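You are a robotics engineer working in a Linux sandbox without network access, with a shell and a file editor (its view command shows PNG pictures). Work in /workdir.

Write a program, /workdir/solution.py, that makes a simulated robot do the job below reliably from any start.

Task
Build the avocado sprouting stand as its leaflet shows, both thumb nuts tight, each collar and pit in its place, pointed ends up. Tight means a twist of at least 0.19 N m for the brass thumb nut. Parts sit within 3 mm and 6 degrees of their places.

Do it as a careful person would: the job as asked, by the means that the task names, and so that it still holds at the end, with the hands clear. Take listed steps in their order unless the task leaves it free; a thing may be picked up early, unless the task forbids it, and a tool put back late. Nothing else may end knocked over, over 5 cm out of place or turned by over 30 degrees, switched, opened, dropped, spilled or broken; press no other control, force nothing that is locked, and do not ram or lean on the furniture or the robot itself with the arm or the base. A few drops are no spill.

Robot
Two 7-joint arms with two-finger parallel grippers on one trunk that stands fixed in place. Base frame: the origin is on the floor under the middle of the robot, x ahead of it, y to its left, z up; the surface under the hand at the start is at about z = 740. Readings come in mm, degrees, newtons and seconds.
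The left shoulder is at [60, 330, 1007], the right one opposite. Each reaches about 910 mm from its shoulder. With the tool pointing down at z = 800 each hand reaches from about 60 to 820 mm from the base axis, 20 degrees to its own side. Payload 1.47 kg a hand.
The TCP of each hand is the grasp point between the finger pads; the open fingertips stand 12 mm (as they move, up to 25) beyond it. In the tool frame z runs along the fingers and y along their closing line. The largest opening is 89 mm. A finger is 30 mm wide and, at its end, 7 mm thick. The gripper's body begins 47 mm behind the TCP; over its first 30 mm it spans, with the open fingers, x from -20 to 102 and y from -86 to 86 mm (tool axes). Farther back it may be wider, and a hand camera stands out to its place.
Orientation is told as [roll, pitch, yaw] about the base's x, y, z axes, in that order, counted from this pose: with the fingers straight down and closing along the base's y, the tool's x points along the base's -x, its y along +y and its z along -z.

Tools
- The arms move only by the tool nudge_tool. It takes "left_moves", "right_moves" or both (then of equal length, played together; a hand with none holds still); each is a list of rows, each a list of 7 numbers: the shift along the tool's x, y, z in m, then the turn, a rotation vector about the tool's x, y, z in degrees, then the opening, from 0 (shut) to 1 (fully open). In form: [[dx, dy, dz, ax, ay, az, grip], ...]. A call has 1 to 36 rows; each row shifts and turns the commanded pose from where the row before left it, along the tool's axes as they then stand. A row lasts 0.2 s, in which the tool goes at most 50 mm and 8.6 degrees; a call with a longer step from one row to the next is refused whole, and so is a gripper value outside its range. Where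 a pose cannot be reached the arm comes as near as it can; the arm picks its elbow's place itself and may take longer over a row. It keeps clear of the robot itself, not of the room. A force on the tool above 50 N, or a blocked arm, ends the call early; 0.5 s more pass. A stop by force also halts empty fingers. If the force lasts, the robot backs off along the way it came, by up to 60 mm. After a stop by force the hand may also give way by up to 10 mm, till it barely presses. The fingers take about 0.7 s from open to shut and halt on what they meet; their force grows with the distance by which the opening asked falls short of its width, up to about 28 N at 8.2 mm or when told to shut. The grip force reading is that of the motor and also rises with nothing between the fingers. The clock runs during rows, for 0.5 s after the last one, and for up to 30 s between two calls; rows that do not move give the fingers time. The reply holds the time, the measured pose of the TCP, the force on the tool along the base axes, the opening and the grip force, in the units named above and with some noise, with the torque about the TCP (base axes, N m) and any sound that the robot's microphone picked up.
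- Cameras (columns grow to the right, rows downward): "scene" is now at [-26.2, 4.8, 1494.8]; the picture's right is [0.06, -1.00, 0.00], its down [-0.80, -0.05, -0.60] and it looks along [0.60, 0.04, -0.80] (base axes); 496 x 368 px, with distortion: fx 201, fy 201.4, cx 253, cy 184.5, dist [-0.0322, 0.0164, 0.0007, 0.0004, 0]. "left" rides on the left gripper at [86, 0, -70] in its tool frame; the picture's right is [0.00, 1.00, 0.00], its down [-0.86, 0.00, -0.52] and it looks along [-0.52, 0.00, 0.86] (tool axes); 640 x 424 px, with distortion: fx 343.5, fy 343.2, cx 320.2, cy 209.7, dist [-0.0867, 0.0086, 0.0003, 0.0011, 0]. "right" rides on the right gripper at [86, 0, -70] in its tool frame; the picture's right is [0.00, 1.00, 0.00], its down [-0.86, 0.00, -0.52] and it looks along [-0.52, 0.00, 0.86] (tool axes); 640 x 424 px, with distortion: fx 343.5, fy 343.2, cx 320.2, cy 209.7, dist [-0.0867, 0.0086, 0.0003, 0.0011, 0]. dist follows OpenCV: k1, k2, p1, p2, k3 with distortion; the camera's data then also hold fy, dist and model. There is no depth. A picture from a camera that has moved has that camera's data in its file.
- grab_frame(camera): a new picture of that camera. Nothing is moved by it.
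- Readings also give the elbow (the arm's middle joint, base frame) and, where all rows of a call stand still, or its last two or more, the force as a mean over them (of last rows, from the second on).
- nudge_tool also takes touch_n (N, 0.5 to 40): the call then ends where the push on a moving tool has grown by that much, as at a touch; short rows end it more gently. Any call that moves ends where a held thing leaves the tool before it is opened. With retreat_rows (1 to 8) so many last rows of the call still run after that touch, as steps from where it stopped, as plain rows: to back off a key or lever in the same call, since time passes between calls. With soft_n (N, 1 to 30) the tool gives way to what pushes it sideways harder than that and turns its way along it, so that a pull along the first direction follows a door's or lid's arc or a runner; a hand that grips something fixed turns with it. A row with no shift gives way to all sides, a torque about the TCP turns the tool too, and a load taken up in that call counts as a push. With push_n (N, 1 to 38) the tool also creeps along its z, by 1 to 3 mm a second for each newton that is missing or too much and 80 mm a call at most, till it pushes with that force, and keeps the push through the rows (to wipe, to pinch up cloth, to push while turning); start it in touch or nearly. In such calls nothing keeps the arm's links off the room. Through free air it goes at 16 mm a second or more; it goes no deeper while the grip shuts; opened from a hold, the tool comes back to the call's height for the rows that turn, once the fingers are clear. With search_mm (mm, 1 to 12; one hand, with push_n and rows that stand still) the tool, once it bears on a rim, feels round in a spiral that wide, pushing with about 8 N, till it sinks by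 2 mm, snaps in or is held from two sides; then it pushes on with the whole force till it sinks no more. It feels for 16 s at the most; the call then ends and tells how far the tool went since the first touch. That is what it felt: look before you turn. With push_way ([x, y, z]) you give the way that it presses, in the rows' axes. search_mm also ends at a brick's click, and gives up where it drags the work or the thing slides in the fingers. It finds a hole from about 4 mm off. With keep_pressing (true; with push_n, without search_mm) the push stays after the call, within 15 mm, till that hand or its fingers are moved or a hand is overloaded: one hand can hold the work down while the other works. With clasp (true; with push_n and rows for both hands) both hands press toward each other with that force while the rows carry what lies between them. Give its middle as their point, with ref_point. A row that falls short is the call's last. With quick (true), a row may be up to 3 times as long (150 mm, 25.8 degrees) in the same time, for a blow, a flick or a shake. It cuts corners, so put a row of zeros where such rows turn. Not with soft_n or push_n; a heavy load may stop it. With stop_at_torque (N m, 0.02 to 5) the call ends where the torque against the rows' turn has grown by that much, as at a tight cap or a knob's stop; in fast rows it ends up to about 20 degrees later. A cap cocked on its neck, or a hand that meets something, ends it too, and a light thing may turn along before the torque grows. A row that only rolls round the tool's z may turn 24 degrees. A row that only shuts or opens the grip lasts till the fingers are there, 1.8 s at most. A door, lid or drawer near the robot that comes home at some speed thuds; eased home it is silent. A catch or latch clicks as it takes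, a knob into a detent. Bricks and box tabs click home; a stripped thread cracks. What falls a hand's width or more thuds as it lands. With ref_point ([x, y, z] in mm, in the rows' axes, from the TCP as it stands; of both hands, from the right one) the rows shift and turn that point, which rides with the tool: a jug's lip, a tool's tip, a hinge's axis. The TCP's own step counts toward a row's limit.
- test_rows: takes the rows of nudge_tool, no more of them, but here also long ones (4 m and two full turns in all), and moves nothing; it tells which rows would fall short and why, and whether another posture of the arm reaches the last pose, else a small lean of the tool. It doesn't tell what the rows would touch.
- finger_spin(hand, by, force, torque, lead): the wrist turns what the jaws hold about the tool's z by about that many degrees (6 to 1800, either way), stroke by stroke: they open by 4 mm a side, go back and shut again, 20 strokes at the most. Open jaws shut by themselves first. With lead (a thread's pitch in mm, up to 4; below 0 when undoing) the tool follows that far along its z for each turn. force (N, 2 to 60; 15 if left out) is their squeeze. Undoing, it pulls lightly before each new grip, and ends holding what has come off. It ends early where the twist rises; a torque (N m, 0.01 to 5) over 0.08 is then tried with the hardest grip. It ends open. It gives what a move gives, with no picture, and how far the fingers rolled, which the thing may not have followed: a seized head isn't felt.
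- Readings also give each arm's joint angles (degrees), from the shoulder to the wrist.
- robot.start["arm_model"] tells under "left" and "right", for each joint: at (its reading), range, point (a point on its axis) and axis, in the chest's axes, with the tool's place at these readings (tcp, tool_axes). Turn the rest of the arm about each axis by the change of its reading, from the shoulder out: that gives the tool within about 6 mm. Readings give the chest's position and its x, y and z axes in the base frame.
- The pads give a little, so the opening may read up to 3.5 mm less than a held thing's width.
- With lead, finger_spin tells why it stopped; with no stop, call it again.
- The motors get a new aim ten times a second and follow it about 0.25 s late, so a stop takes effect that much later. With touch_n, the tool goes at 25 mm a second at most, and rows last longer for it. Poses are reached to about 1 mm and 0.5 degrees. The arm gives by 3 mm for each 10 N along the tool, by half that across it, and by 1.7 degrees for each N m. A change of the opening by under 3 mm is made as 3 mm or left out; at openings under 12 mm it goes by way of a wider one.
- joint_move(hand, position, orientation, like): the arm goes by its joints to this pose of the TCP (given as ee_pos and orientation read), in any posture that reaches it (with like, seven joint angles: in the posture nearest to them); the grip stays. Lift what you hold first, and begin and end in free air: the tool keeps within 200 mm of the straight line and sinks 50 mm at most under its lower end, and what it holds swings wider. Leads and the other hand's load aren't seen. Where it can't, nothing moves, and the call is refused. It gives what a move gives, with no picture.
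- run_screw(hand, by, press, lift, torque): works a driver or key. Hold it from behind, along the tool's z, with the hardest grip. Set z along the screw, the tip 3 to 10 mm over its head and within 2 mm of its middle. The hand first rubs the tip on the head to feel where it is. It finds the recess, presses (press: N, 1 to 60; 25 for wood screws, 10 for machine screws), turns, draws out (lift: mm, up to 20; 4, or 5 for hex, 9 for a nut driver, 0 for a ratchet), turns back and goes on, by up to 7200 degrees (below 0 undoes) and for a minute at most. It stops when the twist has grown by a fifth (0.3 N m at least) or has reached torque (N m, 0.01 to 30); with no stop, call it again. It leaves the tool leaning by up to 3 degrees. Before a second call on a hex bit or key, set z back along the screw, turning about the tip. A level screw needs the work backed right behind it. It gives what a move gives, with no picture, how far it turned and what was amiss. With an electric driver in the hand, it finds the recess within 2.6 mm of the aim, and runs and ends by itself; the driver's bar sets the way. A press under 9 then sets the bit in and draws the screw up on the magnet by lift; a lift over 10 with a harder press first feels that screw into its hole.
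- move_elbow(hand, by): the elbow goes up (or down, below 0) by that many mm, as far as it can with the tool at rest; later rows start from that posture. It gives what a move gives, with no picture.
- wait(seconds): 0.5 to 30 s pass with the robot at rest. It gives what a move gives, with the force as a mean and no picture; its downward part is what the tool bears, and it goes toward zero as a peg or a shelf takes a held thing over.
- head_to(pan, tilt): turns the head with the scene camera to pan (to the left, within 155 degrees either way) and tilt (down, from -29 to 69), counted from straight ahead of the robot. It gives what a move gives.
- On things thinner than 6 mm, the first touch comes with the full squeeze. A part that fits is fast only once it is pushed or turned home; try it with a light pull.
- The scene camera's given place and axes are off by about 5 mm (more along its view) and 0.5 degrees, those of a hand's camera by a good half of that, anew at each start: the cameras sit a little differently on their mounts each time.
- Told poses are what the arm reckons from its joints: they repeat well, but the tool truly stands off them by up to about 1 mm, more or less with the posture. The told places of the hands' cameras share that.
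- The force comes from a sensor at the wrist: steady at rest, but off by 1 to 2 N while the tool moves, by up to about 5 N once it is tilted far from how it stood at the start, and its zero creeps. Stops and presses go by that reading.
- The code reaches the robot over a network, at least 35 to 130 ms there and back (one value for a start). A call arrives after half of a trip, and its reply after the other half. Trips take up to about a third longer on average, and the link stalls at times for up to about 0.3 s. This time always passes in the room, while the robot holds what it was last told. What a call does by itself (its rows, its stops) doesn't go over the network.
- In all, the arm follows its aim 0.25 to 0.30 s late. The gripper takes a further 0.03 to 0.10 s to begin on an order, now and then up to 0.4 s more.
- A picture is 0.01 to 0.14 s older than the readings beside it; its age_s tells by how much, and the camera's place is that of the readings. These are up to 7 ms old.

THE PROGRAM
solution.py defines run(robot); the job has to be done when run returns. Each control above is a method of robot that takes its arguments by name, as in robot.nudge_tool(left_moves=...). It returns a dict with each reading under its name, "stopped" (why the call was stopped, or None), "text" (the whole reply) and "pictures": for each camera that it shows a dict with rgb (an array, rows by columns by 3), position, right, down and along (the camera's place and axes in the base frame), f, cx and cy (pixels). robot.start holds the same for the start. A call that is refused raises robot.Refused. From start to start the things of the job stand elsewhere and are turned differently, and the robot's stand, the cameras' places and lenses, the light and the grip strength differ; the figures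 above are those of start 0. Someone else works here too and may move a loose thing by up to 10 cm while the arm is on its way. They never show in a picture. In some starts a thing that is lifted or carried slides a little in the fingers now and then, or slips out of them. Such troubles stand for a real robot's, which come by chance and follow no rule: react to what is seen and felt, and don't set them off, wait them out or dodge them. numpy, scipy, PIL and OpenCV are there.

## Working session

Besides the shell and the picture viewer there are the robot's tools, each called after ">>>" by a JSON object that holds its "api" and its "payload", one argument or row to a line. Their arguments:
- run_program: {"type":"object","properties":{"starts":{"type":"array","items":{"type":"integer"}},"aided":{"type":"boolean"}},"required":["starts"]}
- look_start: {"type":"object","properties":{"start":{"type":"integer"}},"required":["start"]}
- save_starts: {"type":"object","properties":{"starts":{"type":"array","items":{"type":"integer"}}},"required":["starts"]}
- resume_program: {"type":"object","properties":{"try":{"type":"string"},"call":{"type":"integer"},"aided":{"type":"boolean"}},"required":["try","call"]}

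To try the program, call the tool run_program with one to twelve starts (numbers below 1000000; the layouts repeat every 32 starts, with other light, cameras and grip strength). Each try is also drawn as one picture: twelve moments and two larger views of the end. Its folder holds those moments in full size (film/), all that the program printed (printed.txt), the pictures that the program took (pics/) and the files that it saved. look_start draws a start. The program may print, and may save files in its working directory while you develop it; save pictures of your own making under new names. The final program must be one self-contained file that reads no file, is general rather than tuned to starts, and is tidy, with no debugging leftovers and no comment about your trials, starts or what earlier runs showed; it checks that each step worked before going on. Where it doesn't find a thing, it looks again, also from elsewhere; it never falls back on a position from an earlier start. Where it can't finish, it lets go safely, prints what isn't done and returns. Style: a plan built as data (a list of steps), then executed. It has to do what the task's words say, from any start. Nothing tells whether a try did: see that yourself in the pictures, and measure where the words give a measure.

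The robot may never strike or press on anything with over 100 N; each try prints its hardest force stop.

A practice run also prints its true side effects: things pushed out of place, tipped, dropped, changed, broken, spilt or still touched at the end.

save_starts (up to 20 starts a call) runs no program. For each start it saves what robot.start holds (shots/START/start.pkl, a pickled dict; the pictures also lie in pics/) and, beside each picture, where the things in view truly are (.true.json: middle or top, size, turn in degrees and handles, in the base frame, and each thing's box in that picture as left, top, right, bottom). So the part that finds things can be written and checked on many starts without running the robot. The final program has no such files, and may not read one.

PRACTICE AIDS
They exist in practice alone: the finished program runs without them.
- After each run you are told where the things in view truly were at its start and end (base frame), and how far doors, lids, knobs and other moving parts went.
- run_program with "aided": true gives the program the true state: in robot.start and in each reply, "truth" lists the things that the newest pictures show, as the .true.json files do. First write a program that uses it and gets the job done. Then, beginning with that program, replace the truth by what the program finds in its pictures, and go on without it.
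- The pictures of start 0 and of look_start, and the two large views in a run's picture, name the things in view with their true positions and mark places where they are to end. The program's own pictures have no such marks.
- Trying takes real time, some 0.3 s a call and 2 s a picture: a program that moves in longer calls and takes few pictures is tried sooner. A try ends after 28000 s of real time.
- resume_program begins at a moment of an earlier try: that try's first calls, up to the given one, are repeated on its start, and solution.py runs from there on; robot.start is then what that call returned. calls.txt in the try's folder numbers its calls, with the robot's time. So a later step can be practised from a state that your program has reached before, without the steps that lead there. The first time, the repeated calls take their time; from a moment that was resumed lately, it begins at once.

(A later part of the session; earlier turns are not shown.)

```bash
cd /workdir && cat src/80_building* src/90_plan*
```

```text
# ---------------------------------------------------------------- handling


def next_peck(misses):
    """Where a hole most likely is that was expected at the origin and was not hit at these spots."""
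    spots = np.dstack(np.meshgrid(*[np.arange(-5, 5.1, 0.25)] * 2))
    chance = (1 + np.sum(spots ** 2, 2) / 3) ** -2.5
    for miss in misses:
        chance *= 1 - 0.85 * np.exp(-(np.linalg.norm(spots - miss, axis=2) / 0.85) ** 4)
    return spots.reshape(-1, 2)[ndimage.gaussian_filter(chance, 2.5).argmax()]


class Builder(Lookout):
    """Carries out the steps with both hands."""

    # ---- taking up

    def grasp(self, move):
        """Look at a thing from close by and close the fingers on it."""
        hand, part, stance, grip = move.hand, move.part, move.pick, move.grip
        hand.asked = stance.opening
        self.go(hand, hand.within_reach(shifted(stance.tool, 55 * stance.way), 3))
        shift = self.look_at(hand, part)
        if shift is None:
            raise self.lose(part, "the part is not where it was seen")
        if shift > 8:
            raise Trouble("the part has shifted")
        tool = part.pose @ flat(0, 0, 0, stance.turn) @ grip.tool
        hand.way_out = stance.way
        hand.move(shifted(tool, 40 * stance.way))
        if hand.move(tool, touch_n=6) and hand.pose[2, 3] > tool[2, 3] + 2:
            raise self.lose(part, "the fingers met something on the way down")
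        if (self.look_at(hand, part) or 0) > 4:
            raise Trouble("the part has shifted")
        hand.set_opening(part.kind.width - 10)
        if not -5 < hand.opening - part.kind.width < 3:
            hand.set_opening(stance.opening)
            raise self.lose(part, "the fingers did not close on the part")

    def take(self, move):
        """Grip a part and see how it lies between the pads."""
        hand, part, stance, grip = move.hand, move.part, move.pick, move.grip
        self.grasp(move)
        pad = hand.pad()
        slip = inverse(pad) @ inverse(hand.pose) @ part.pose @ flat(0, 0, 0, stance.turn) @ grip.tool @ pad
        free = float(part.kind.layer == "pit")
        hand.part, hand.way_out = part, None
        hand.hold = pad @ offset(as_six(slip) * (1, 0, 1, free, 1, free)) @ inverse(pad) @ inverse(grip.tool)
        picture = hand.picture()
        hand.hold, _ = self.measure_hold(hand, picture, 1.5, 0.05, 0.05)
        hand.first_sight = self.measure_hold(hand, picture, 0.05, 5, 3)[0]
        part.pose = hand.pose @ hand.hold
        hand.origin = part.pose, stance

    def measure_hold(self, hand, picture, level, down, pitch):
        """Fit the held part to a picture of the hand's own camera, given how far it may have gone between the pads."""
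        pad = hand.pad()
        egg = 10.0 if hand.part.kind is PITS["leafy"] else 1.0
        fit = Fit([picture], hand.part.kind.all_edges, lambda x: picture.tool @ pad @ offset(x) @ inverse(pad) @ hand.hold,
                  (level, 0.2, down, 0.15 * egg, pitch, 0.15 * egg)).pin_down(30)
        fit.x *= np.array((1, 0, 1, egg > 1, 1, egg > 1)) * (fit.agreement > 0.25)
        return inverse(picture.tool) @ fit.pose, fit.agreement

    def watch_hold(self, hand, picture):
        """Notice whether the held part has slid in the fingers, by how its picture has changed since it was gripped."""
        cloud = hand.part.kind.cloud
        sunk, agreement = self.measure_hold(hand, picture, 0.05, 5, 3)
        anyhow, better = self.measure_hold(hand, picture, 4, 5, 6)
        if better > agreement + 0.2:
            hand.hold = hand.first_sight = anyhow
        elif hand.part.kind is STAKE:
            hand.hold = sunk
        elif np.linalg.norm(moved(sunk, cloud) - moved(hand.first_sight, cloud), axis=1).mean() > 1.2:
            hand.hold, hand.first_sight = sunk @ inverse(hand.first_sight) @ hand.hold, sunk

    # ---- setting down

    def hover(self, hand, pose, aside=0.0):
        """Carry the held part over a pose and see how it is held by now. Gives the picture."""
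        rise = max(self.planner.rise(hand.part, pose), 20)
        self.go(hand, shifted(pose @ inverse(hand.hold), (-aside, 0, rise)))
        picture = hand.picture()
        self.watch_hold(hand, picture)
        return picture

    def lower(self, hand, seat, depth, push, slack=2.5):
        """Lower the held part to its seat and peck about on each rim that it meets. Gives whether it got there."""
        aim, height, misses, pivot = seat, depth, [], None
        for _ in range(16):
            tool = aim @ inverse(hand.hold)
            above = shifted(tool, (height + 4) * UP)
            corner = shifted(hand.aim, (above[2, 3] - hand.aim[2, 3]) * UP) if misses else shifted(above, (hand.aim[2, 3] - above[2, 3]) * UP)
            self.check_grip(hand, hand.play(hand.line(hand.aim, corner, 20.0) + hand.line(corner, above, 20.0)))
            self.check_grip(hand, hand.move(shifted(tool, -6 * UP), 2.0, touch_n=push))
            part = hand.pose @ hand.hold
            before, height = height, part[2, 3] - seat[2, 3]
            if height < slack:
                return True
            if height < before - 12 and hand.part.kind in (VASE, STAKE):
                misses, pivot = [], moved(part, (0, 0, depth - height - RAIL_THICKNESS / 2))
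            misses.append(part[:2, 3] - seat[:2, 3])
            aim = shifted(seat, (*next_peck(misses), 0))
            if pivot is not None:
                aim[:3, :3] = swing(seat[:3, 2], pivot - aim[:3, 3] - height * UP) @ seat[:3, :3]
        return False

    def poise(self, hand, seat):
        """Bring the held pit just over its seat, so exactly that it will not roll as it drops in. Gives whether it got there."""
        tool = shifted(seat, PIT_DROP * UP) @ inverse(hand.hold)
        hand.move(shifted(tool, (hand.aim[2, 3] - tool[2, 3]) * UP))
        touched = hand.move(shifted(tool, 5 * UP), 4.0, touch_n=4)
        self.check_grip(hand, touched)
        for attempt in range(0 if touched else 12):
            self.check_grip(hand, hand.play([shifted(tool, 5 * UP), shifted(tool, 2 * UP), tool]))
            if gap(hand.pose @ hand.hold @ frame((0, 0, PIT_BELLY)), seat) < 0.22 + 0.035 * attempt:
                return True
        return False

    def let_go(self, hand, stance):
        part, hand.part = hand.part, None
        part.pose = hand.pose @ hand.hold
        hand.set_opening(stance.opening)
        hand.way_out = stance.way
        self.withdraw(hand)

    def withdraw(self, hand):
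        if hand.way_out is not None:
            hand.move(hand.within_reach(shifted(hand.aim, 55 * hand.way_out), 3), 20.0)
            hand.way_out = None

    def set_down(self, hand, pose, stance):
        """Put the held part on the table, or back where it came from."""
        part = hand.part
        self.hover(hand, pose)
        depth = self.planner.rise(part, pose) + TURNING_ROOM
        self.lower(hand, shifted(pose, -TURNING_ROOM * UP), depth, 3, slack=TURNING_ROOM + 8)
        self.let_go(hand, stance)
        part.pose = frame((*part.pose[:2, 3], pose[2, 3]), pose[:3, :3])
        part.doubtful = max(tilt(pose), tilt(hand.origin[0])) > 2 or not part.kind.stands

    def tighten(self, hand):
        """Run the held nut down its stud till the twist rises, and let go of it."""
        wrist, nut, tight = hand.joints[6], hand.part, False
        nut.pose, hand.part, hand.way_out, hand.asked = hand.pose @ hand.hold, None, UP, 50
        for _ in range(5):
            stopped = self.link.call("finger_spin", hand=hand.name, by=1800, force=25, torque=NUT_TORQUE, lead=1.0)["stopped"]
            if stopped:
                tight = "twist" in stopped
                break
        hand.aim = hand.pose
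        hand.set_opening(50)
        self.withdraw(hand)
        back = (hand.joints[6] - wrist) * hand.side
        hand.play([hand.aim @ flat(0, 0, 0, back * share) for share in (0.25, 0.5, 0.75, 1)])
        if not tight:
            nut.doubtful = True
            raise Trouble("the nut does not get tight")

    def bring_in(self, move, place):
        """Bring the held part into its place."""
        hand = move.hand

        def seat():
            return self.scene.base.pose @ place.goal @ flat(0, 0, place.thread, move.place.turn)

        for _ in range(3):
            self.pull_out(hand)
            picture = self.hover(hand, seat(), 75.0 * (place.kind is RAIL))
            if not self.measure_stand([picture]):
                self.scene.base.doubtful = True
                raise Trouble("the stand is not where it was")
            if place.kind.layer == "pit":
                if self.poise(hand, self.measure_collar(place.goal, [picture]) @ flat(0, 0, 0, move.place.turn)):
                    return
            elif self.lower(hand, seat(), place.depth, place.push, place.slack):
                return
        raise Trouble("the part does not go into its place")

    def put_in(self, move, place):
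        """Put a part in its place, let go of it and see that it sits right. A nut may be on its stud already."""
        hand, part = move.hand, move.part
        self.take(move)
        if np.linalg.norm((part.pose - self.scene.base.pose @ place.goal)[:3, 3]) > place.thread - 1:
            self.bring_in(move, place)
        if place.thread:
            self.tighten(hand)
        else:
            self.let_go(hand, move.place)
        part.goal = place.goal
        self.confirm(part, place.lean, hand)

    def slide(self, move):
        """Grip a board and slide it over the table. What lay against it may roll."""
        hand, board = move.hand, move.part
        step, lying = (move.goal - board.pose)[:3, 3], self.scene.neighbours([board.pose @ frame((x, 0, 0)) for x in (-90, 0, 90)], board)
        self.grasp(move)
        start = hand.pose
        hand.move(shifted(hand.aim, step), 4.0, touch_n=15)
        self.scene.carry(board, shifted(board.pose, (hand.pose - start)[:3, 3] * (1, 1, 0)))
        for part in lying:
            part.doubtful |= tilt(part.pose) > 45
        hand.set_opening(move.place.opening)
        hand.way_out = move.place.way
        self.withdraw(hand)
        if self.look_at(hand, board) is None:
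            raise self.lose(board, "the board is not where it was slid to")

    def put_aside(self, move):
        """Carry out a move that does not end in a place of the stand."""
        if not move.part.movable:
            return self.slide(move)
        self.take(move)
        self.pull_out(move.hand)
        self.set_down(move.hand, move.goal @ flat(0, 0, 0, move.place.turn), move.place)

    def pull_out(self, hand):
        self.check_grip(hand, hand.move(shifted(hand.aim, self.planner.rise(hand.part, hand.pose @ hand.hold) * UP), 12.0))

    def recover(self):
        """Get the hands free; a part that one of them still holds goes back to where it came from."""
        for hand in self.hands:
            if hand.part:
                with contextlib.suppress(Trouble):
                    self.pull_out(hand)
                    self.set_down(hand, *hand.origin)
            if hand.part:
                hand.move(shifted(hand.aim, (TABLE - moved(hand.pose @ hand.hold, hand.part.kind.cloud)[:, 2].min() - 5) * UP), touch_n=3)
                hand.part.doubtful = True
                self.let_go(hand, hand.origin[1])
            self.withdraw(hand)

    # ---- whole steps

    def persist(self, attempt):
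        """Repeat an attempt till it tells that the step is done; after each trouble the hands are freed first."""
        troubles = []
        for _ in range(20):
            try:
                if self.scene.base.doubtful:
                    self.find_stand()
                    self.scene.base.doubtful = False
                if attempt():
                    return
            except Trouble as trouble:
                troubles.append(str(trouble))
                self.recover()
                if len(troubles) > 9 or troubles.count(troubles[-1]) > 5:
                    break
        raise Trouble(troubles[-1] if troubles else "the part is never free to be put in")

    def make_room(self):
        """Put aside the parts that the growing stand would hem in."""

        def attempt():
            self.look_for(self.scene.places[0].kind)
            move = self.planner.room_making(self.scene.places)
            if move:
                self.put_aside(move)
            return not move

        self.persist(attempt)

    def build_in(self, place):
        """Get a part of the right kind into a place, in as many moves as that takes."""

        def attempt():
            if self.scene.occupant(place):
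                self.confirm(self.scene.occupant(place), place.lean)
                return True
            self.look_for(place.kind)
            parts = self.scene.loose(place.kind)
            move = self.planner.next_move(parts, self.scene.base.pose @ place.goal, place.kind is NUT)
            if not move:
                for part in parts:
                    part.doubtful = True
                raise Trouble("no hand can get at the part")
            if move.final:
                self.put_in(move, place)
            else:
                self.put_aside(move)
            return move.final

        self.persist(attempt)

    def check_all(self, places):
        """Look at these places once more and put back in what has come out of its place."""
        for place in places:
            try:
                self.confirm(self.scene.occupant(place), 5.5)
            except Trouble:
                self.build_in(place)

    def clear_off(self):
        self.recover()
        for hand in self.hands:
            self.park(hand)
# ---------------------------------------------------------------- the plan


class Place:
    """Where a part belongs, in the base's frame.

    depth: how far it goes down from where it can first meet a rim. push: the force that ends its way down.
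    slack: how near to its seat it has to get. thread: how much further it is screwed. lean: how aslant it may look there.
    """

    def __init__(self, kind, spot, depth=0.0, push=0.0, slack=2.5, thread=0.0, lean=5.5):
        self.kind, self.goal, self.depth, self.push = kind, frame(spot), depth, push
        self.slack, self.thread, self.lean = slack, thread, lean


ENDS = {"NEW": -POST_X, "IN LEAF": POST_X}
LABELS = {"NEW": -VASE_X, "SPROUTED": 0.0, "IN LEAF": VASE_X}
PIT_PLACES = {f"the {name} pit": Place(kind, (x, 0, PIT_Z), lean=4.3) for (name, kind), x in zip(PITS.items(), LABELS.values())}
PARTS = {
    **{f"the post at the {end} end": Place(POST, (x, 0, BASE_HEIGHT - TENON), TENON, 10) for end, x in ENDS.items()},
    "the rail": Place(RAIL, (0, 0, RAIL_Z), POST_HEIGHT - POST_SHOULDER, 3),
    **{f"the thumb nut at the {end} end": Place(NUT, (x, 0, RAIL_TOP), 5, 4, thread=THREAD, lean=12) for end, x in ENDS.items()},
    **{f"the vase at {label}": Place(VASE, (x, 0, VASE_Z), RAIL_TOP - VASE_Z, 5) for label, x in LABELS.items()},
    **{f"the {name} collar": Place(kind, (x, 0, COLLAR_Z), SPIGOT + 2, 5) for (name, kind), x in zip(COLLARS.items(), LABELS.values())},
    **PIT_PLACES,
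    "the stake": Place(STAKE, (*STAKE_SPOT, STAKE_Z), RAIL_TOP - STAKE_Z, 3, slack=4),
}

PLAN = [
    ("finding the base and the parts", Builder.survey, ()),
    ("making room around the base", Builder.make_room, ()),
    *[(name, Builder.build_in, (place,)) for name, place in PARTS.items()],
    ("the last check", Builder.check_all, (list(PIT_PLACES.values()),)),
]


def run(robot):
    builder = Builder(robot, list(PARTS.values()))
    pending = list(PLAN)
    try:
        while pending:
            _, action, arguments = pending[0]
            action(builder, *arguments)
            pending.pop(0)
        print("The stand is built.")
    except Trouble as trouble:
        print(f"Stopped because {trouble}. Not done: {', '.join(name for name, _, _ in pending)}.")
    finally:
        with contextlib.suppress(Trouble):
            builder.clear_off()
```

```bash
cd /workdir && cat dev/tail.py dev/build.sh dev/resume.py dev/sum.py dev/env.py dev/t_miss.py dev/x_pits.py; ls runs/018*| head -30
```

```text
# ======== development only
import pickle, time, traceback
_LOG=open('log.txt','w')
def log(*a): print(*a,file=_LOG,flush=True)
np.set_printoptions(precision=1,suppress=True,linewidth=200)
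NAME={id(v):k for k,v in list(globals().items()) if isinstance(v,Kind)}; NAME.update({id(v):k for d in (COLLARS,PITS) for k,v in d.items()})
_N={'call':0,'pic':0,'B':None}
def six(T): return np.r_[T[:3,3],rotation_vector(T[:3,:3])]
_call=Link.call
def call(self,control,**a):
    r=_call(self,control,**a); _N['call']+=1
    h=a.get('hand') or ('left' if 'left_moves' in a else 'right')
    o={k:(np.round(v,2).tolist() if k=='push_way' else v) for k,v in a.items() if 'moves' not in k and k not in('hand','like','position','orientation')}
    hand=[x for x in _N['B'].hands if x.name==h][0]
    log(f"  #{_N['call']} t{r['time_s']:.0f} {h[0]} {control[:6]} n{len(a.get(h+'_moves',[]))} {o or ''} p{hand.pose[:3,3]} a{tool_angles(hand.pose[:3,:3])} F{np.array(r[h+'_ft_force'])} w{r[h+'_gripper_width']}",('STOP '+str(r['stopped']).replace('the force on the tool changed by as much as was asked','touch').split('; the commanded')[0].replace('stopped in ','').replace(' (left hand)','').replace(' (right hand)','')) if r['stopped'] else '', 'q%s'%np.array(r[h+'_joint angles']).round().astype(int) if len(a.get(h+'_moves',[]))>7 else '')
    if control=='finger_spin' and not _N.get('fs'): _N['fs']=1; log(r['text'].replace('\n',' | '), [k for k in r if not k.startswith(('left','right'))])
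    extra=[l for l in r['text'].split('\n') if not l.startswith(('left_','right_','time_s','chest','head'))and l.strip()]
    if extra and ('push_n' in a or control=='finger_spin' or any('sound' in l or 'hear' in l for l in extra)): log('      ',' | '.join(extra)[:500], 'M',r[h+'_moment'])
    return r
Link.call=call
_picture=Hand.picture
def picture(self):
    p=_picture(self); _N['call']+=1; _N['pic']+=1; p.n=_N['pic']
    pickle.dump(dict(rgb=p.rgb,told=p.told,told_tool=p.told_tool,focal=p.focal,centre=p.centre,distortion=p.distortion,mount=p.mount.copy(),opening=p.opening,hand=self.name,
        truth=_N.get('truth'),call=_N['call'],held=(NAME[id(self.part.kind)],self.hold) if self.part else None,things=[(NAME[id(t.kind)],t.pose,t.goal) for t in _N['B'].scene.things]),open('p%03d.pkl'%p.n,'wb'))
    return p
Hand.picture=picture
_grab=None
def _wrap(cls,name,before=None,after=None):
    f=getattr(cls,name)
    def g(self,*a,**k):
        if before: before(self,*a,**k)
        r=f(self,*a,**k)
        if after: after(self,r,*a,**k)
        return r
    setattr(cls,name,g)
def _spy(s,r,*a):
    _N['B']=s; g=r.grab_frame
    def grab(**k):
        x=g(**k); _N['truth']=x.get('truth'); return x
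    try: r.grab_frame=grab
    except Exception as e: log('nospy',e)
_wrap(Builder,'__init__',before=_spy)
_KIND={NAME[id(v)]:v for v in [*[v for v in list(globals().values()) if isinstance(v,Kind)],*COLLARS.values(),*PITS.values()]}
def _dump(b,st,tag='s'):
    i=list(PARTS.values()).index(st); _N['step']=i; log('STEP',i,list(PARTS)[i],'t%.1f'%b.link.reply['time_s'],'cpu %.0f'%time.process_time())
    th=[(NAME[id(t.kind)],{k:v for k,v in vars(t).items() if k not in('kind','bounded','boxes')}) for t in b.scene.things]
    pickle.dump(dict(t=b.link.reply['time_s'],things=th,table=b.scene.table,clutter=b.scene.clutter,hands=[dict(mount=h.mount,seats=h.seats,aim=h.aim,asked=h.asked) for h in b.hands]),open(tag+'%02d.pkl'%i,'wb'))
def _load(b,blob):
    import base64
    d=pickle.loads(base64.b64decode(blob)); b.scene.table=d['table']; b.scene.clutter=d.get('clutter',b.scene.clutter); _N['on']=True
    for n,v in d['things']:
        t=b.scene.add(_KIND[n],v['pose']); vars(t).update(v)
        if t.goal is not None: t.goal=[p.goal for p in PARTS.values() if p.kind is t.kind and np.allclose(p.goal,t.goal)][0]
        if n=='BASE': b.scene.base=t
    for h,v in zip(b.hands,d['hands']): vars(h).update(v)
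_wrap(Builder,'build_in',before=_dump)
_wrap(Scene,'take_stock',before=lambda s,*a,**k:_N.update(on=False),after=lambda s,r,*a,**k:(_N.update(on=True),log('STOCK',[(NAME[id(t.kind)],*t.pose[:3,3].round().astype(int).tolist()) for t in s.things if t.goal is None],[h.mount for h in _N['B'].hands])))
_wrap(Builder,'lower',before=lambda s,h,t,*d,**k:(_N.update(pk=0),log('    home',(t@inverse(h.hold))[:3,3])),after=lambda s,r,h,t,*d,**k:log('LOWER',NAME[id(h.part.kind)],r,'pecks',_N['pk'],(h.pose@h.hold-t)[:3,3],'tilt %.1f'%angle_between((h.pose@h.hold)[:3,2],t[:3,2])))
_np=next_peck
def next_peck(m): _N['pk']+=1; return _np(m)
def _tt(p):
    th=_N.get('truth'); th=th['things'] if isinstance(th,dict) else th or []
    c=moved(p.pose,(0,0,p.kind.middle)); key={'STAKE':'stake','NUT':'nut','VASE':'glass','POST':'post','RAIL':'vase rail'}.get(NAME[id(p.kind)],NAME[id(p.kind)])
    t=sorted([t for t in th if key in t['name']],key=lambda t:np.linalg.norm(c-t['centre']))
    return 'TRUE t%s %s'%(t[0]['tilt'],t[0]['centre']) if t else ''
_wrap(Builder,'poise',after=lambda s,r,h,t:log('POISE',r,(h.pose@h.hold@frame((0,0,17))-t@frame((0,0,17)))[:3,3].round(2).tolist(),'lean',np.degrees((h.pose@h.hold)[:2,2]),'seat',t[:3,3],'nominal',(t-s.scene.base.pose@list(PARTS.values())[_N['step']].goal)[:2,3]))
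_wrap(Builder,'sits_right',after=lambda s,r,p,P,l:log('SITS',NAME[id(p.kind)],bool(r),len(P),(p.pose-s.scene.base.pose@p.goal)[:3,3],'tilt %.1f'%tilt(p.pose),np.degrees(p.pose[:2,2]),_tt(p)))
_wrap(Builder,'examine',after=lambda s,r,p:log('EXAMINED',NAME[id(p.kind)],p in s.scene.things,p.pose[:3,3],p.pose[:3,2],_tt(p)))
def _lf(tag):
    def f(v,r,kind,pose,*a,**k):
        if _N.get('on') and len(v.pictures)<=3:
            c=(0,0,kind.low); log(f"    {tag} {NAME[id(kind)]} p{[p.n for p in v.pictures]} ag{r[1]:.2f} at{r[0][:3,3]} d{moved(r[0],c)-moved(pose,c)} r{rotation_vector(r[0][:3,:3]@pose[:3,:3].T)}")
    return f
_wrap(Views,'study',after=_lf('study')); _wrap(Views,'measure',after=lambda v,r,k,*a:_lf('meas')(v,r,k,*a) if k in(BASE,STAND) else None)
_wrap(Builder,'measure_hold',after=lambda s,r,h,p,*a:log(f"    hold p{p.n} {a} ag{r[1]:.2f}",as_six(inverse(h.pad())@r[0]@inverse(h.hold)@h.pad())))
_lm=(lambda s,m,*a:log('  NO MOVE') if not m else log(f"  MOVE {NAME[id(m.part.kind)]} {m.part.pose[:3,3]} {m.hand.name} final={m.final} to {m.goal[:3,3]} cost {m.cost:.0f}",*[f'{tool_angles(x.tool[:3,:3]).round()} c{x.cost:.0f}' for x in (m.pick,m.place)]))
_wrap(Planner,'next_move',after=_lm); _wrap(Planner,'room_making',after=_lm)
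_wrap(Builder,'make_room',before=lambda b:_dump(b,b.scene.places[0],'r'))
_init=Trouble.__init__
def _ti(self,*a): log('TROUBLE',*a); _init(self,*a)
Trouble.__init__=_ti
PLAN[:]=[(n,(lambda b,*x,f=a.__name__:getattr(b,f)(*x)),x) for n,a,x in PLAN]
_run=run
def run(robot):
    try: _run(robot); log('END t%.0f cpu %.0f pics %d'%(_N['B'].link.reply['time_s'],time.process_time(),_N['pic']))
    except Exception:
        log(traceback.format_exc()); print(traceback.format_exc()[-90:])
    try:
        r=robot.grab_frame(camera='scene'); th=r.get('truth')
        if th:
            th=th['things'] if isinstance(th,dict) else th
            pickle.dump(th,open('truth_end.pkl','wb'))
    except Exception as e: log('notruth',e)
#!/bin/bash
# build.sh [dev [extra python]]
cd /workdir; python - "$@" <<'P'
import glob,sys
parts=[open(f).read().strip('\n') for f in sorted(glob.glob('src/*.py'))]
s=parts[0]+'\n\n'+'\n\n\n'.join(parts[1:])+'\n'
if len(sys.argv)>1: s+=open('dev/tail.py').read()+'\n'+'\n'.join(sys.argv[2:])+'\n'
compile(s,'solution.py','exec'); open('solution.py','w').write(s); print(len(s.splitlines()),'lines')
P
# resume.py RUN step|r [laststep] [extra py] -> builds solution.py, prints try/call
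import sys,glob,pickle,base64,subprocess,os
run=glob.glob(f'/workdir/runs/{sys.argv[1]}*')[0]; r=sys.argv[2]=='r'; i=-1 if r else int(sys.argv[2]); j=int(sys.argv[3]) if len(sys.argv)>3 else 99
f=f'{run}/s{i:02d}.pkl' if not r else [x for x in (f'{run}/r00.pkl',f'{run}/s00.pkl') if os.path.exists(x)][0]
raw=open(f,'rb').read(); t=pickle.loads(raw)['t']
rows=[l.split() for l in open(run+'/calls.txt') if l[0].isdigit()]
n=[int(r[0]) for r in rows if abs(float(r[1])-t)<0.051 and r[3] not in('grab_frame','test_rows')]
x=f"Builder.survey=lambda b:_load(b,{base64.b64encode(raw)!r})\nPLAN[1:]=PLAN[{i+2}:{j+3}]\n"+"\n".join(open(a[1:]).read() if a[0]=='@' else a for a in sys.argv[4:])
subprocess.run(['/workdir/dev/build.sh','dev',x]); print('try',os.path.basename(run),'call',n)
# sum.py RUNPREFIX [-v] -> compact summary of each run
import sys,glob,re,pickle,os,numpy as np
for d in sorted(glob.glob(f'/workdir/runs/{sys.argv[1]}*'),key=lambda d:int(d.split('start')[-1])):
    L=open(d+'/log.txt').read().split('\n'); s=int(d.split('start')[-1])
    pk=[f"{l.split()[1][:4]}{l.split()[4]}{'' if l.split()[2]=='True' else '!'}" for l in L if l.startswith('LOWER') and l.split()[4]!='0']
    step=None; tr=[]
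    for l in L:
        if l.startswith('STEP'): step=l.split()[1]
        if l.startswith('TROUBLE'): tr.append(f"{step}:{l[8:].replace('the ','')[:34]}")
        if l.startswith('SITS') and 'False' in l: tr.append(f"{step}:sits{l.split()[3]}")
        if l.startswith('Traceback'): tr.append('CRASH')
        if 'final=False' in l: tr.append(f"{step}:relay {l.split()[1]}")
    end=[l for l in L if l.startswith('END')]
    print(f"== {os.path.basename(d)} L{s%32} step{step}",end[0] if end else '', open(d+'/printed.txt').read().strip()[:60].replace('\n',' | '),'\n   pecks',' '.join(pk),'\n   ','; '.join(tr))
    if os.path.exists(d+'/truth_end.pkl'):
        th=pickle.load(open(d+'/truth_end.pkl','rb')); b=[t for t in th if t['name']=='sprouting stand base']
        if b:
            a=np.radians(b[0]['yaw']); R=np.array([[np.cos(a),np.sin(a)],[-np.sin(a),np.cos(a)]]); out=[]
            for t in th:
                if any(k in t['name'] for k in('avocado','stake')) and 'rack' not in t['name']:
                    q=R@(np.array(t['centre'][:2])-b[0]['centre'][:2]); out.append(f"{t['name'].split()[0][:5]}({q[0]:.0f},{q[1]:.0f},{t['centre'][2]:.0f})t{t['tilt']}")
            print('   ',' '.join(out))
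import sys,glob,pickle,os,time,json
sys.path.insert(0,'/workdir/dev')
for _f in sorted(glob.glob('/workdir/src/*.py')): exec(compile(open(_f).read(),_f,'exec'))
from truth import layout,named
np.set_printoptions(precision=2,suppress=True,linewidth=200)
def load(f,mount=None):
    data,_,r=pickle.load(open(f,'rb'))
    h=min(('left','right'),key=lambda h:np.linalg.norm(np.array(r[h+'_ee_pos'])-data['position']))
    tool=frame(r[h+'_ee_pos'],Rotation.from_euler('xyz',r[h+'_orientation'],degrees=True).as_matrix()@TOOL_DOWN)
    p=Picture(data,np.zeros(9) if mount is None else mount,tool,r[h+'_gripper_width']); p.hand=h; p.name=f; return p
def draw(p,pose,edges,matches=None,scale=2,im=None):
    if im is None: im=cv2.resize(p.rgb[:,:,::-1].copy(),None,fx=scale,fy=scale,interpolation=cv2.INTER_CUBIC)
    f=lambda u:(int((u[0]+.5)*scale),int((u[1]+.5)*scale))
    for e in edges:
        for u in p.pixels(moved(pose,e.points)): cv2.circle(im,f(np.clip(u,-5000,5000)),1,(0,255,0),-1)
    if matches is not None:
        for u in matches.targets: cv2.circle(im,f(u),1,(0,0,255),-1)
    return im
def tile(ims,cols,out='/workdir/pics/m.png'):
    H=max(i.shape[0] for i in ims);W=max(i.shape[1] for i in ims)
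    ims=[np.pad(i,((0,H-i.shape[0]),(0,W-i.shape[1]),(0,0))) for i in ims]
    while len(ims)%cols: ims.append(np.zeros_like(ims[0]))
    cv2.imwrite(out,np.vstack([np.hstack(ims[i:i+cols]) for i in range(0,len(ims),cols)]))
def dd(s): return f'/workdir/runs/007_start33' if s==33 else f'/workdir/runs/008_start{s}'
SURV=(33,34,35,39,41,42,48,50,55)
def survey(s,cal=False,names=('near','far','midfar','midnear')):
    C=pickle.load(open('/workdir/dev/cal.pkl','rb')); out=[]
    for h in ('left','right'):
        m=np.r_[C[(s,h)][0],0,0,0] if cal else np.zeros(9)
        out+=[load(f'{dd(s)}/{h}_{n}.pkl',m) for n in names if os.path.exists(f'{dd(s)}/{h}_{n}.pkl')]
    return out
KIND={k:v for k,v in list(globals().items()) if isinstance(v,Kind)}; KIND.update(COLLARS); KIND.update(PITS)
def lp(run,n):
    d=pickle.load(open(glob.glob(f'/workdir/runs/{run}*/p{n:03d}.pkl')[0],'rb')); T=d['told']
    p=Picture(dict(rgb=d['rgb'],right=T[:3,0],down=T[:3,1],along=T[:3,2],position=T[:3,3],f=d['focal'][0],fy=d['focal'][1],cx=d['centre'][0],cy=d['centre'][1],dist=d['distortion']),d['mount'],d['told_tool'],d['opening'])
    p.truth=d.get('truth'); p.truth=p.truth['things'] if isinstance(p.truth,dict) else p.truth; p.call=d.get('call'); p.held=d['held']; p.things=d['things']; p.n=n; p.hand=d['hand']; return p
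def six(T): return np.r_[T[:3,3],rotation_vector(T[:3,:3])]

def scene_of(p):
    S=Scene()
    for n,T,g in p.things:
        t=S.add(KIND[n],T); t.goal=g; t.name=n
        if n=='BASE': S.base=t
    return S
def pics(run): return sorted(int(f[-7:-4]) for f in glob.glob(glob.glob(f'/workdir/runs/{run}*')[0]+'/p[0-9]*.pkl'))
# t_miss.py RUN.. : believed vs true pit at the hover picture, and the tilt that followed
exec(open('/workdir/dev/env.py').read())
import re
MID={'bare':21.3,'sprouted':18.7,'leafy':40.5}; COL={'bare':'white','sprouted':'teal','leafy':'yellow'}
for d in sorted(sum((glob.glob(f'/workdir/runs/{a}*') for a in sys.argv[1:]),[])):
    r=os.path.basename(d); L=open(d+'/log.txt').read().split('\n')
    for i,l in enumerate(L):
        if l.startswith('POISE True'):
            n=int(re.findall(r'hold p(\d+)','\n'.join(L[i-40:i]))[-1]); p=lp(r,n); name,hold=p.held
            s=next((x for x in L[i:i+14] if x.startswith('SITS')),None)
            if not s or 'TRUE' not in s: continue
            t=[t for t in p.truth if t['name'].startswith(name)]; c=[t for t in p.truth if t['name'].startswith(COL[name])]
            if not t or not c: continue
            seat=np.array(re.search(r'seat \[(.*?)\]',l)[1].split(),float); T=p.tool@hold
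            e=np.array(t[0]['centre'])-moved(T,(0,0,MID[name])); f=np.array(c[0]['centre'][:2])-seat[:2]
            lean=np.array(re.search(r'tilt [\d.]+ \[(.*?)\]',s)[1].split(),float); R=np.array([unit(np.cross(p.tool[:3,1],UP))[:2],unit(p.tool[:2,1])])
            F=[x for x in L[i-1:i+3] if x.startswith('  #')]
            print(r[4:],name[:4],'p%d'%n,p.hand[0],'pitch %3.0f'%tool_angles(p.tool[:3,:3])[1],'miss(x,y)',(R@(e[:2]-f)).round(1),'dz %.1f'%(e[2]+float(re.search(r', ([-\d.]+)\]',l)[1])),'t',t[0]['tilt'],'lean',(R@lean).round(0),re.search(r'TRUE (t\d+)',s)[1],'w',re.search(r'w([\d.]+)',F[0])[1])
def _again(b,place):
    for k in range(3):
        t=[t for t in b.scene.things if t.goal is place.goal][0]; t.goal=None; log('AGAIN',k)
        b.build_in(place)
for _n,_p in PIT_PLACES.items():
    _i=[s[0] for s in PLAN].index(_n); PLAN.insert(_i+1,('again',_again,(_p,)))
runs/018_start101:
calls.txt
film
film.png
log.txt
p001.pkl
p002.pkl
p003.pkl
p004.pkl
p005.pkl
p006.pkl
p007.pkl
p008.pkl
p009.pkl
p010.pkl
p011.pkl
p012.pkl
p013.pkl
p014.pkl
p015.pkl
p016.pkl
p017.pkl
p018.pkl
p019.pkl
p020.pkl
p021.pkl
p022.pkl
p023.pkl
p024.pkl
p025.pkl
```

```bash
cd /workdir && python dev/sum.py 018 2>&1 | cut -c1-400 | head -40; python dev/t_miss.py 018 | head -70
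```

```text
== 018_start97 L1 step14 END t1297 cpu 162 pics 140 The stand is built. 
   pecks POST1 VASE1 STAK1 
    4:relay NUT; 13:relay leafy; 13:sits2; 13:part does not sit right
    bare(-77,-2,874)t2 sprou(0,0,871)t2 leafy(76,2,893)t3 bambo(39,21,846)t0
== 018_start98 L2 step14 END t2763 cpu 289 pics 360 Stopped because the part is nowhere in sight. Not done: the  
   pecks POST5 NUT1 VASE1 VASE16! STAK16! STAK16! STAK16! STAK16! 
    4:relay NUT; 4:sits1; 13:sits2; 13:part does not sit right; 13:sits2; 13:part does not sit right; 14:part does not go into its place; 14:relay RACK; 14:fingers did not close on part; 14:fingers did not close on part; 14:fingers did not close on part; 14:part is nowhere in sight; 14:part is nowhere in sight; 14:part is nowhere in sight; 14:part is nowhere in sight; 14:part is nowhere in sight; 
    bare(-77,2,874)t2 sprou(0,0,871)t2 leafy(78,-1,893)t4
== 018_start99 L3 stepNone   
   pecks  
    
== 018_start101 L5 step13 END t2152 cpu 270 pics 268 The stand is built. 
   pecks POST1 VASE1 VASE1 
    2:relay leafy; 2:part slipped out of fingers; 4:relay NUT; 4:fingers did not close on part; 4:relay NUT; 8:fingers did not close on part; 8:part is not where it was seen; 8:fingers met something on way down; 8:part is not where it was seen; 12:sits2; 12:part does not sit right; 13:sits2; 13:part does not sit right; 13:right hand did not get to its pose; 13:sits2; 13:part does not sit right; 13
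    bare(-78,0,874)t4 sprou(0,0,871)t2 leafy(78,-0,893)t2 bambo(38,21,846)t0
== 018_start103 L7 stepNone   
   pecks  
    
== 018_start104 L8 step14 END t1721 cpu 232 pics 191 The stand is built. 
   pecks VASE1 VASE2 STAK2 
    3:sits1; 4:relay NUT; 11:sits2; 11:part does not sit right; 12:sits2; 12:part does not sit right; 12:sits2; 12:part does not sit right; 13:relay leafy; 13:sits2; 13:part does not sit right; 13:sits2; 13:part does not sit right; 13:sits2; 13:part does not sit right; 13:sits2; 13:part does not sit right; 13:sits2; 13:part does not sit right; 14:sits1
    bare(-77,1,874)t2 sprou(1,1,871)t3 leafy(79,-1,893)t1 bambo(39,22,846)t0
== 018_start105 L9 step0   
   pecks  
    
== 018_start107 L11 step14 END t1284 cpu 160 pics 143 The stand is built. 
   pecks POST3 VASE2 
    4:relay NUT; 11:sits2; 11:part does not sit right; 12:sits2; 12:part does not sit right; 12:sits2; 12:part does not sit right; 14:sits1
    bare(-78,0,874)t1 sprou(-1,1,871)t4 leafy(77,-0,893)t3 bambo(39,20,846)t0
== 018_start109 L13 step0   
   pecks  
    
== 018_start110 L14 step0   
   pecks  
    
== 018_start114 L18 stepNone   
   pecks  
    
== 018_start118 L22 stepNone   
   pecks  
start101 bare p162 r pitch  10 miss(x,y) [-0.3 -0.1] dz 0.9 t 2 lean [ 3. -2.] t4 w 34.8
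start101 spro p168 r pitch  20 miss(x,y) [-0.3 -0.4] dz 2.0 t 1 lean [5. 1.] t6 w 34.8
start101 spro p174 r pitch  -1 miss(x,y) [-0.1  0.8] dz 0.1 t 1 lean [1. 2.] t2 w 34.8
start101 leaf p180 l pitch  60 miss(x,y) [1.8 2.4] dz 2.4 t 1 lean [-2.  2.] t2 w 34.8
start101 leaf p186 l pitch -50 miss(x,y) [ 0.1 -2.3] dz 1.7 t 1 lean [-11.  -1.] t11 w 34.8
start101 leaf p195 l pitch -50 miss(x,y) [-2.6 -2.8] dz 1.3 t 3 lean [17.  2.] t18 w 34.8
start101 leaf p205 l pitch -51 miss(x,y) [-3.5 -1.7] dz 1.4 t 6 lean [-4. -3.] t4 w 34.8
start101 leaf p211 r pitch -51 miss(x,y) [ 1.3 -1. ] dz 1.2 t 1 lean [-5.  0.] t4 w 34.8
start101 leaf p217 r pitch -51 miss(x,y) [-0.2 -0.8] dz 1.3 t 1 lean [-1.  2.] t3 w 34.8
start101 leaf p223 r pitch -51 miss(x,y) [-0.3 -2.2] dz 0.1 t 1 lean [-2. -0.] t1 w 34.8
start101 leaf p248 r pitch -50 miss(x,y) [0.8 3.4] dz 2.5 t 6 lean [21.  6.] t20 w 34.8
start101 leaf p257 r pitch -51 miss(x,y) [-4.4  0.6] dz 0.7 t 11 lean [-8.  2.] t6 w 34.8
start101 leaf p266 r pitch -52 miss(x,y) [-2.6  0.9] dz -0.1 t 1 lean [-0.  1.] t2 w 34.8
start104 bare p82 r pitch  10 miss(x,y) [-1.2  0.2] dz 2.0 t 1 lean [ 9. 10.] t13 w 34.7
start104 bare p91 l pitch  10 miss(x,y) [-0.7 -1.3] dz 0.6 t 1 lean [1. 0.] t2 w 34.7
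start104 spro p97 r pitch  20 miss(x,y) [-1.   0.1] dz 3.3 t 1 lean [  5. -11.] t14 w 34.7
start104 spro p106 l pitch   9 miss(x,y) [-0.1 -0.4] dz 1.4 t 4 lean [2. 5.] t6 w 34.7
start104 spro p112 r pitch  -2 miss(x,y) [-0.5 -0.2] dz 0.8 t 1 lean [-3. -0.] t3 w 34.7
start104 leaf p125 r pitch  61 miss(x,y) [ 0.5 -1.4] dz 2.5 t 2 lean [-4.  3.] t5 w 34.7
start104 leaf p131 l pitch -50 miss(x,y) [1.4 1.6] dz 2.1 t 2 lean [-4. -2.] t5 w 34.7
start104 leaf p137 r pitch -51 miss(x,y) [-0.   0.3] dz 0.2 t 2 lean [-5. -2.] t6 w 34.7
start104 leaf p143 r pitch -52 miss(x,y) [-0.5 -0.6] dz -0.8 t 3 lean [-2. -1.] t3 w 34.7
start104 leaf p149 r pitch -50 miss(x,y) [ 3.5 -1.7] dz 2.4 t 1 lean [-14. -11.] t19 w 34.7
start104 leaf p160 r pitch -35 miss(x,y) [3.8 3. ] dz 0.9 t 10 lean [10. -2.] t10 w 34.7
start104 leaf p169 r pitch -50 miss(x,y) [-7.3  1. ] dz 13.2 t 8 lean [-2. -8.] t9 w 34.7
start104 leaf p175 l pitch -51 miss(x,y) [-1.8 -1.6] dz 0.6 t 1 lean [-1.  0.] t1 w 34.7
start107 bare p79 r pitch  10 miss(x,y) [-1.5 -0. ] dz 1.6 t 1 lean [ 8. -1.] t9 w 34.8
start107 bare p85 l pitch  -9 miss(x,y) [0.8 0.4] dz -0.4 t 0 lean [-0. -0.] t1 w 34.8
start107 spro p91 r pitch  20 miss(x,y) [-0.9  0.1] dz 3.1 t 1 lean [ 10. -16.] t20 w 34.8
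start107 spro p100 l pitch -21 miss(x,y) [0.3 0.2] dz 0.4 t 4 lean [-7. -2.] t6 w 34.8
start107 spro p109 l pitch   9 miss(x,y) [-0.2  0.2] dz 0.7 t 1 lean [0. 4.] t4 w 34.8
start107 leaf p115 l pitch -58 miss(x,y) [0.6 2.3] dz 3.3 t 3 lean [ 1. -1.] t1 w 34.8
start107 leaf p121 r pitch -50 miss(x,y) [ 2.  -0.8] dz 0.3 t 1 lean [-1. -0.] t1 w 34.8
start107 leaf p127 r pitch -50 miss(x,y) [ 3.  -0.5] dz 1.0 t 0 lean [-3. -1.] t3 w 34.8
start97 bare p90 r pitch  10 miss(x,y) [-1.1 -0.7] dz 1.7 t 0 lean [2. 1.] t2 w 34.6
start97 spro p96 r pitch  20 miss(x,y) [-0.7 -0.6] dz 1.9 t 1 lean [0. 2.] t2 w 34.6
start97 leaf p109 r pitch  60 miss(x,y) [-1.  -2.5] dz 2.4 t 1 lean [ 2. -0.] t2 w 34.6
start97 leaf p115 r pitch -50 miss(x,y) [ 3.7 -1.2] dz 2.3 t 0 lean [ 6. -1.] t5 w 34.6
start97 leaf p121 r pitch -51 miss(x,y) [-0.1 -1.1] dz 0.6 t 3 lean [3. 0.] t2 w 34.6
start97 leaf p127 r pitch -52 miss(x,y) [-0.3 -0.6] dz 0.9 t 3 lean [-1.  0.] t2 w 34.6
start98 bare p83 r pitch  10 miss(x,y) [0.9 0.3] dz 0.5 t 0 lean [-1.  0.] t2 w 34.9
start98 spro p89 r pitch  20 miss(x,y) [-0.3  0.4] dz 1.7 t 1 lean [1. 0.] t2 w 34.9
start98 leaf p95 r pitch  60 miss(x,y) [ 0.8 -0.6] dz 4.0 t 7 lean [-6.  0.] t7 w 34.9
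start98 leaf p101 l pitch -51 miss(x,y) [-4.1  1. ] dz 0.4 t 2 lean [1. 0.] t1 w 34.9
start98 leaf p107 r pitch -50 miss(x,y) [-1.5  2.1] dz 1.9 t 2 lean [6. 1.] t5 w 34.9
start98 leaf p113 r pitch -51 miss(x,y) [1.1 1.3] dz 0.5 t 2 lean [-3.  0.] t4 w 34.9
start98 leaf p119 r pitch -51 miss(x,y) [-0.3  1.5] dz 0.2 t 2 lean [-0.  0.] t1 w 34.9
```

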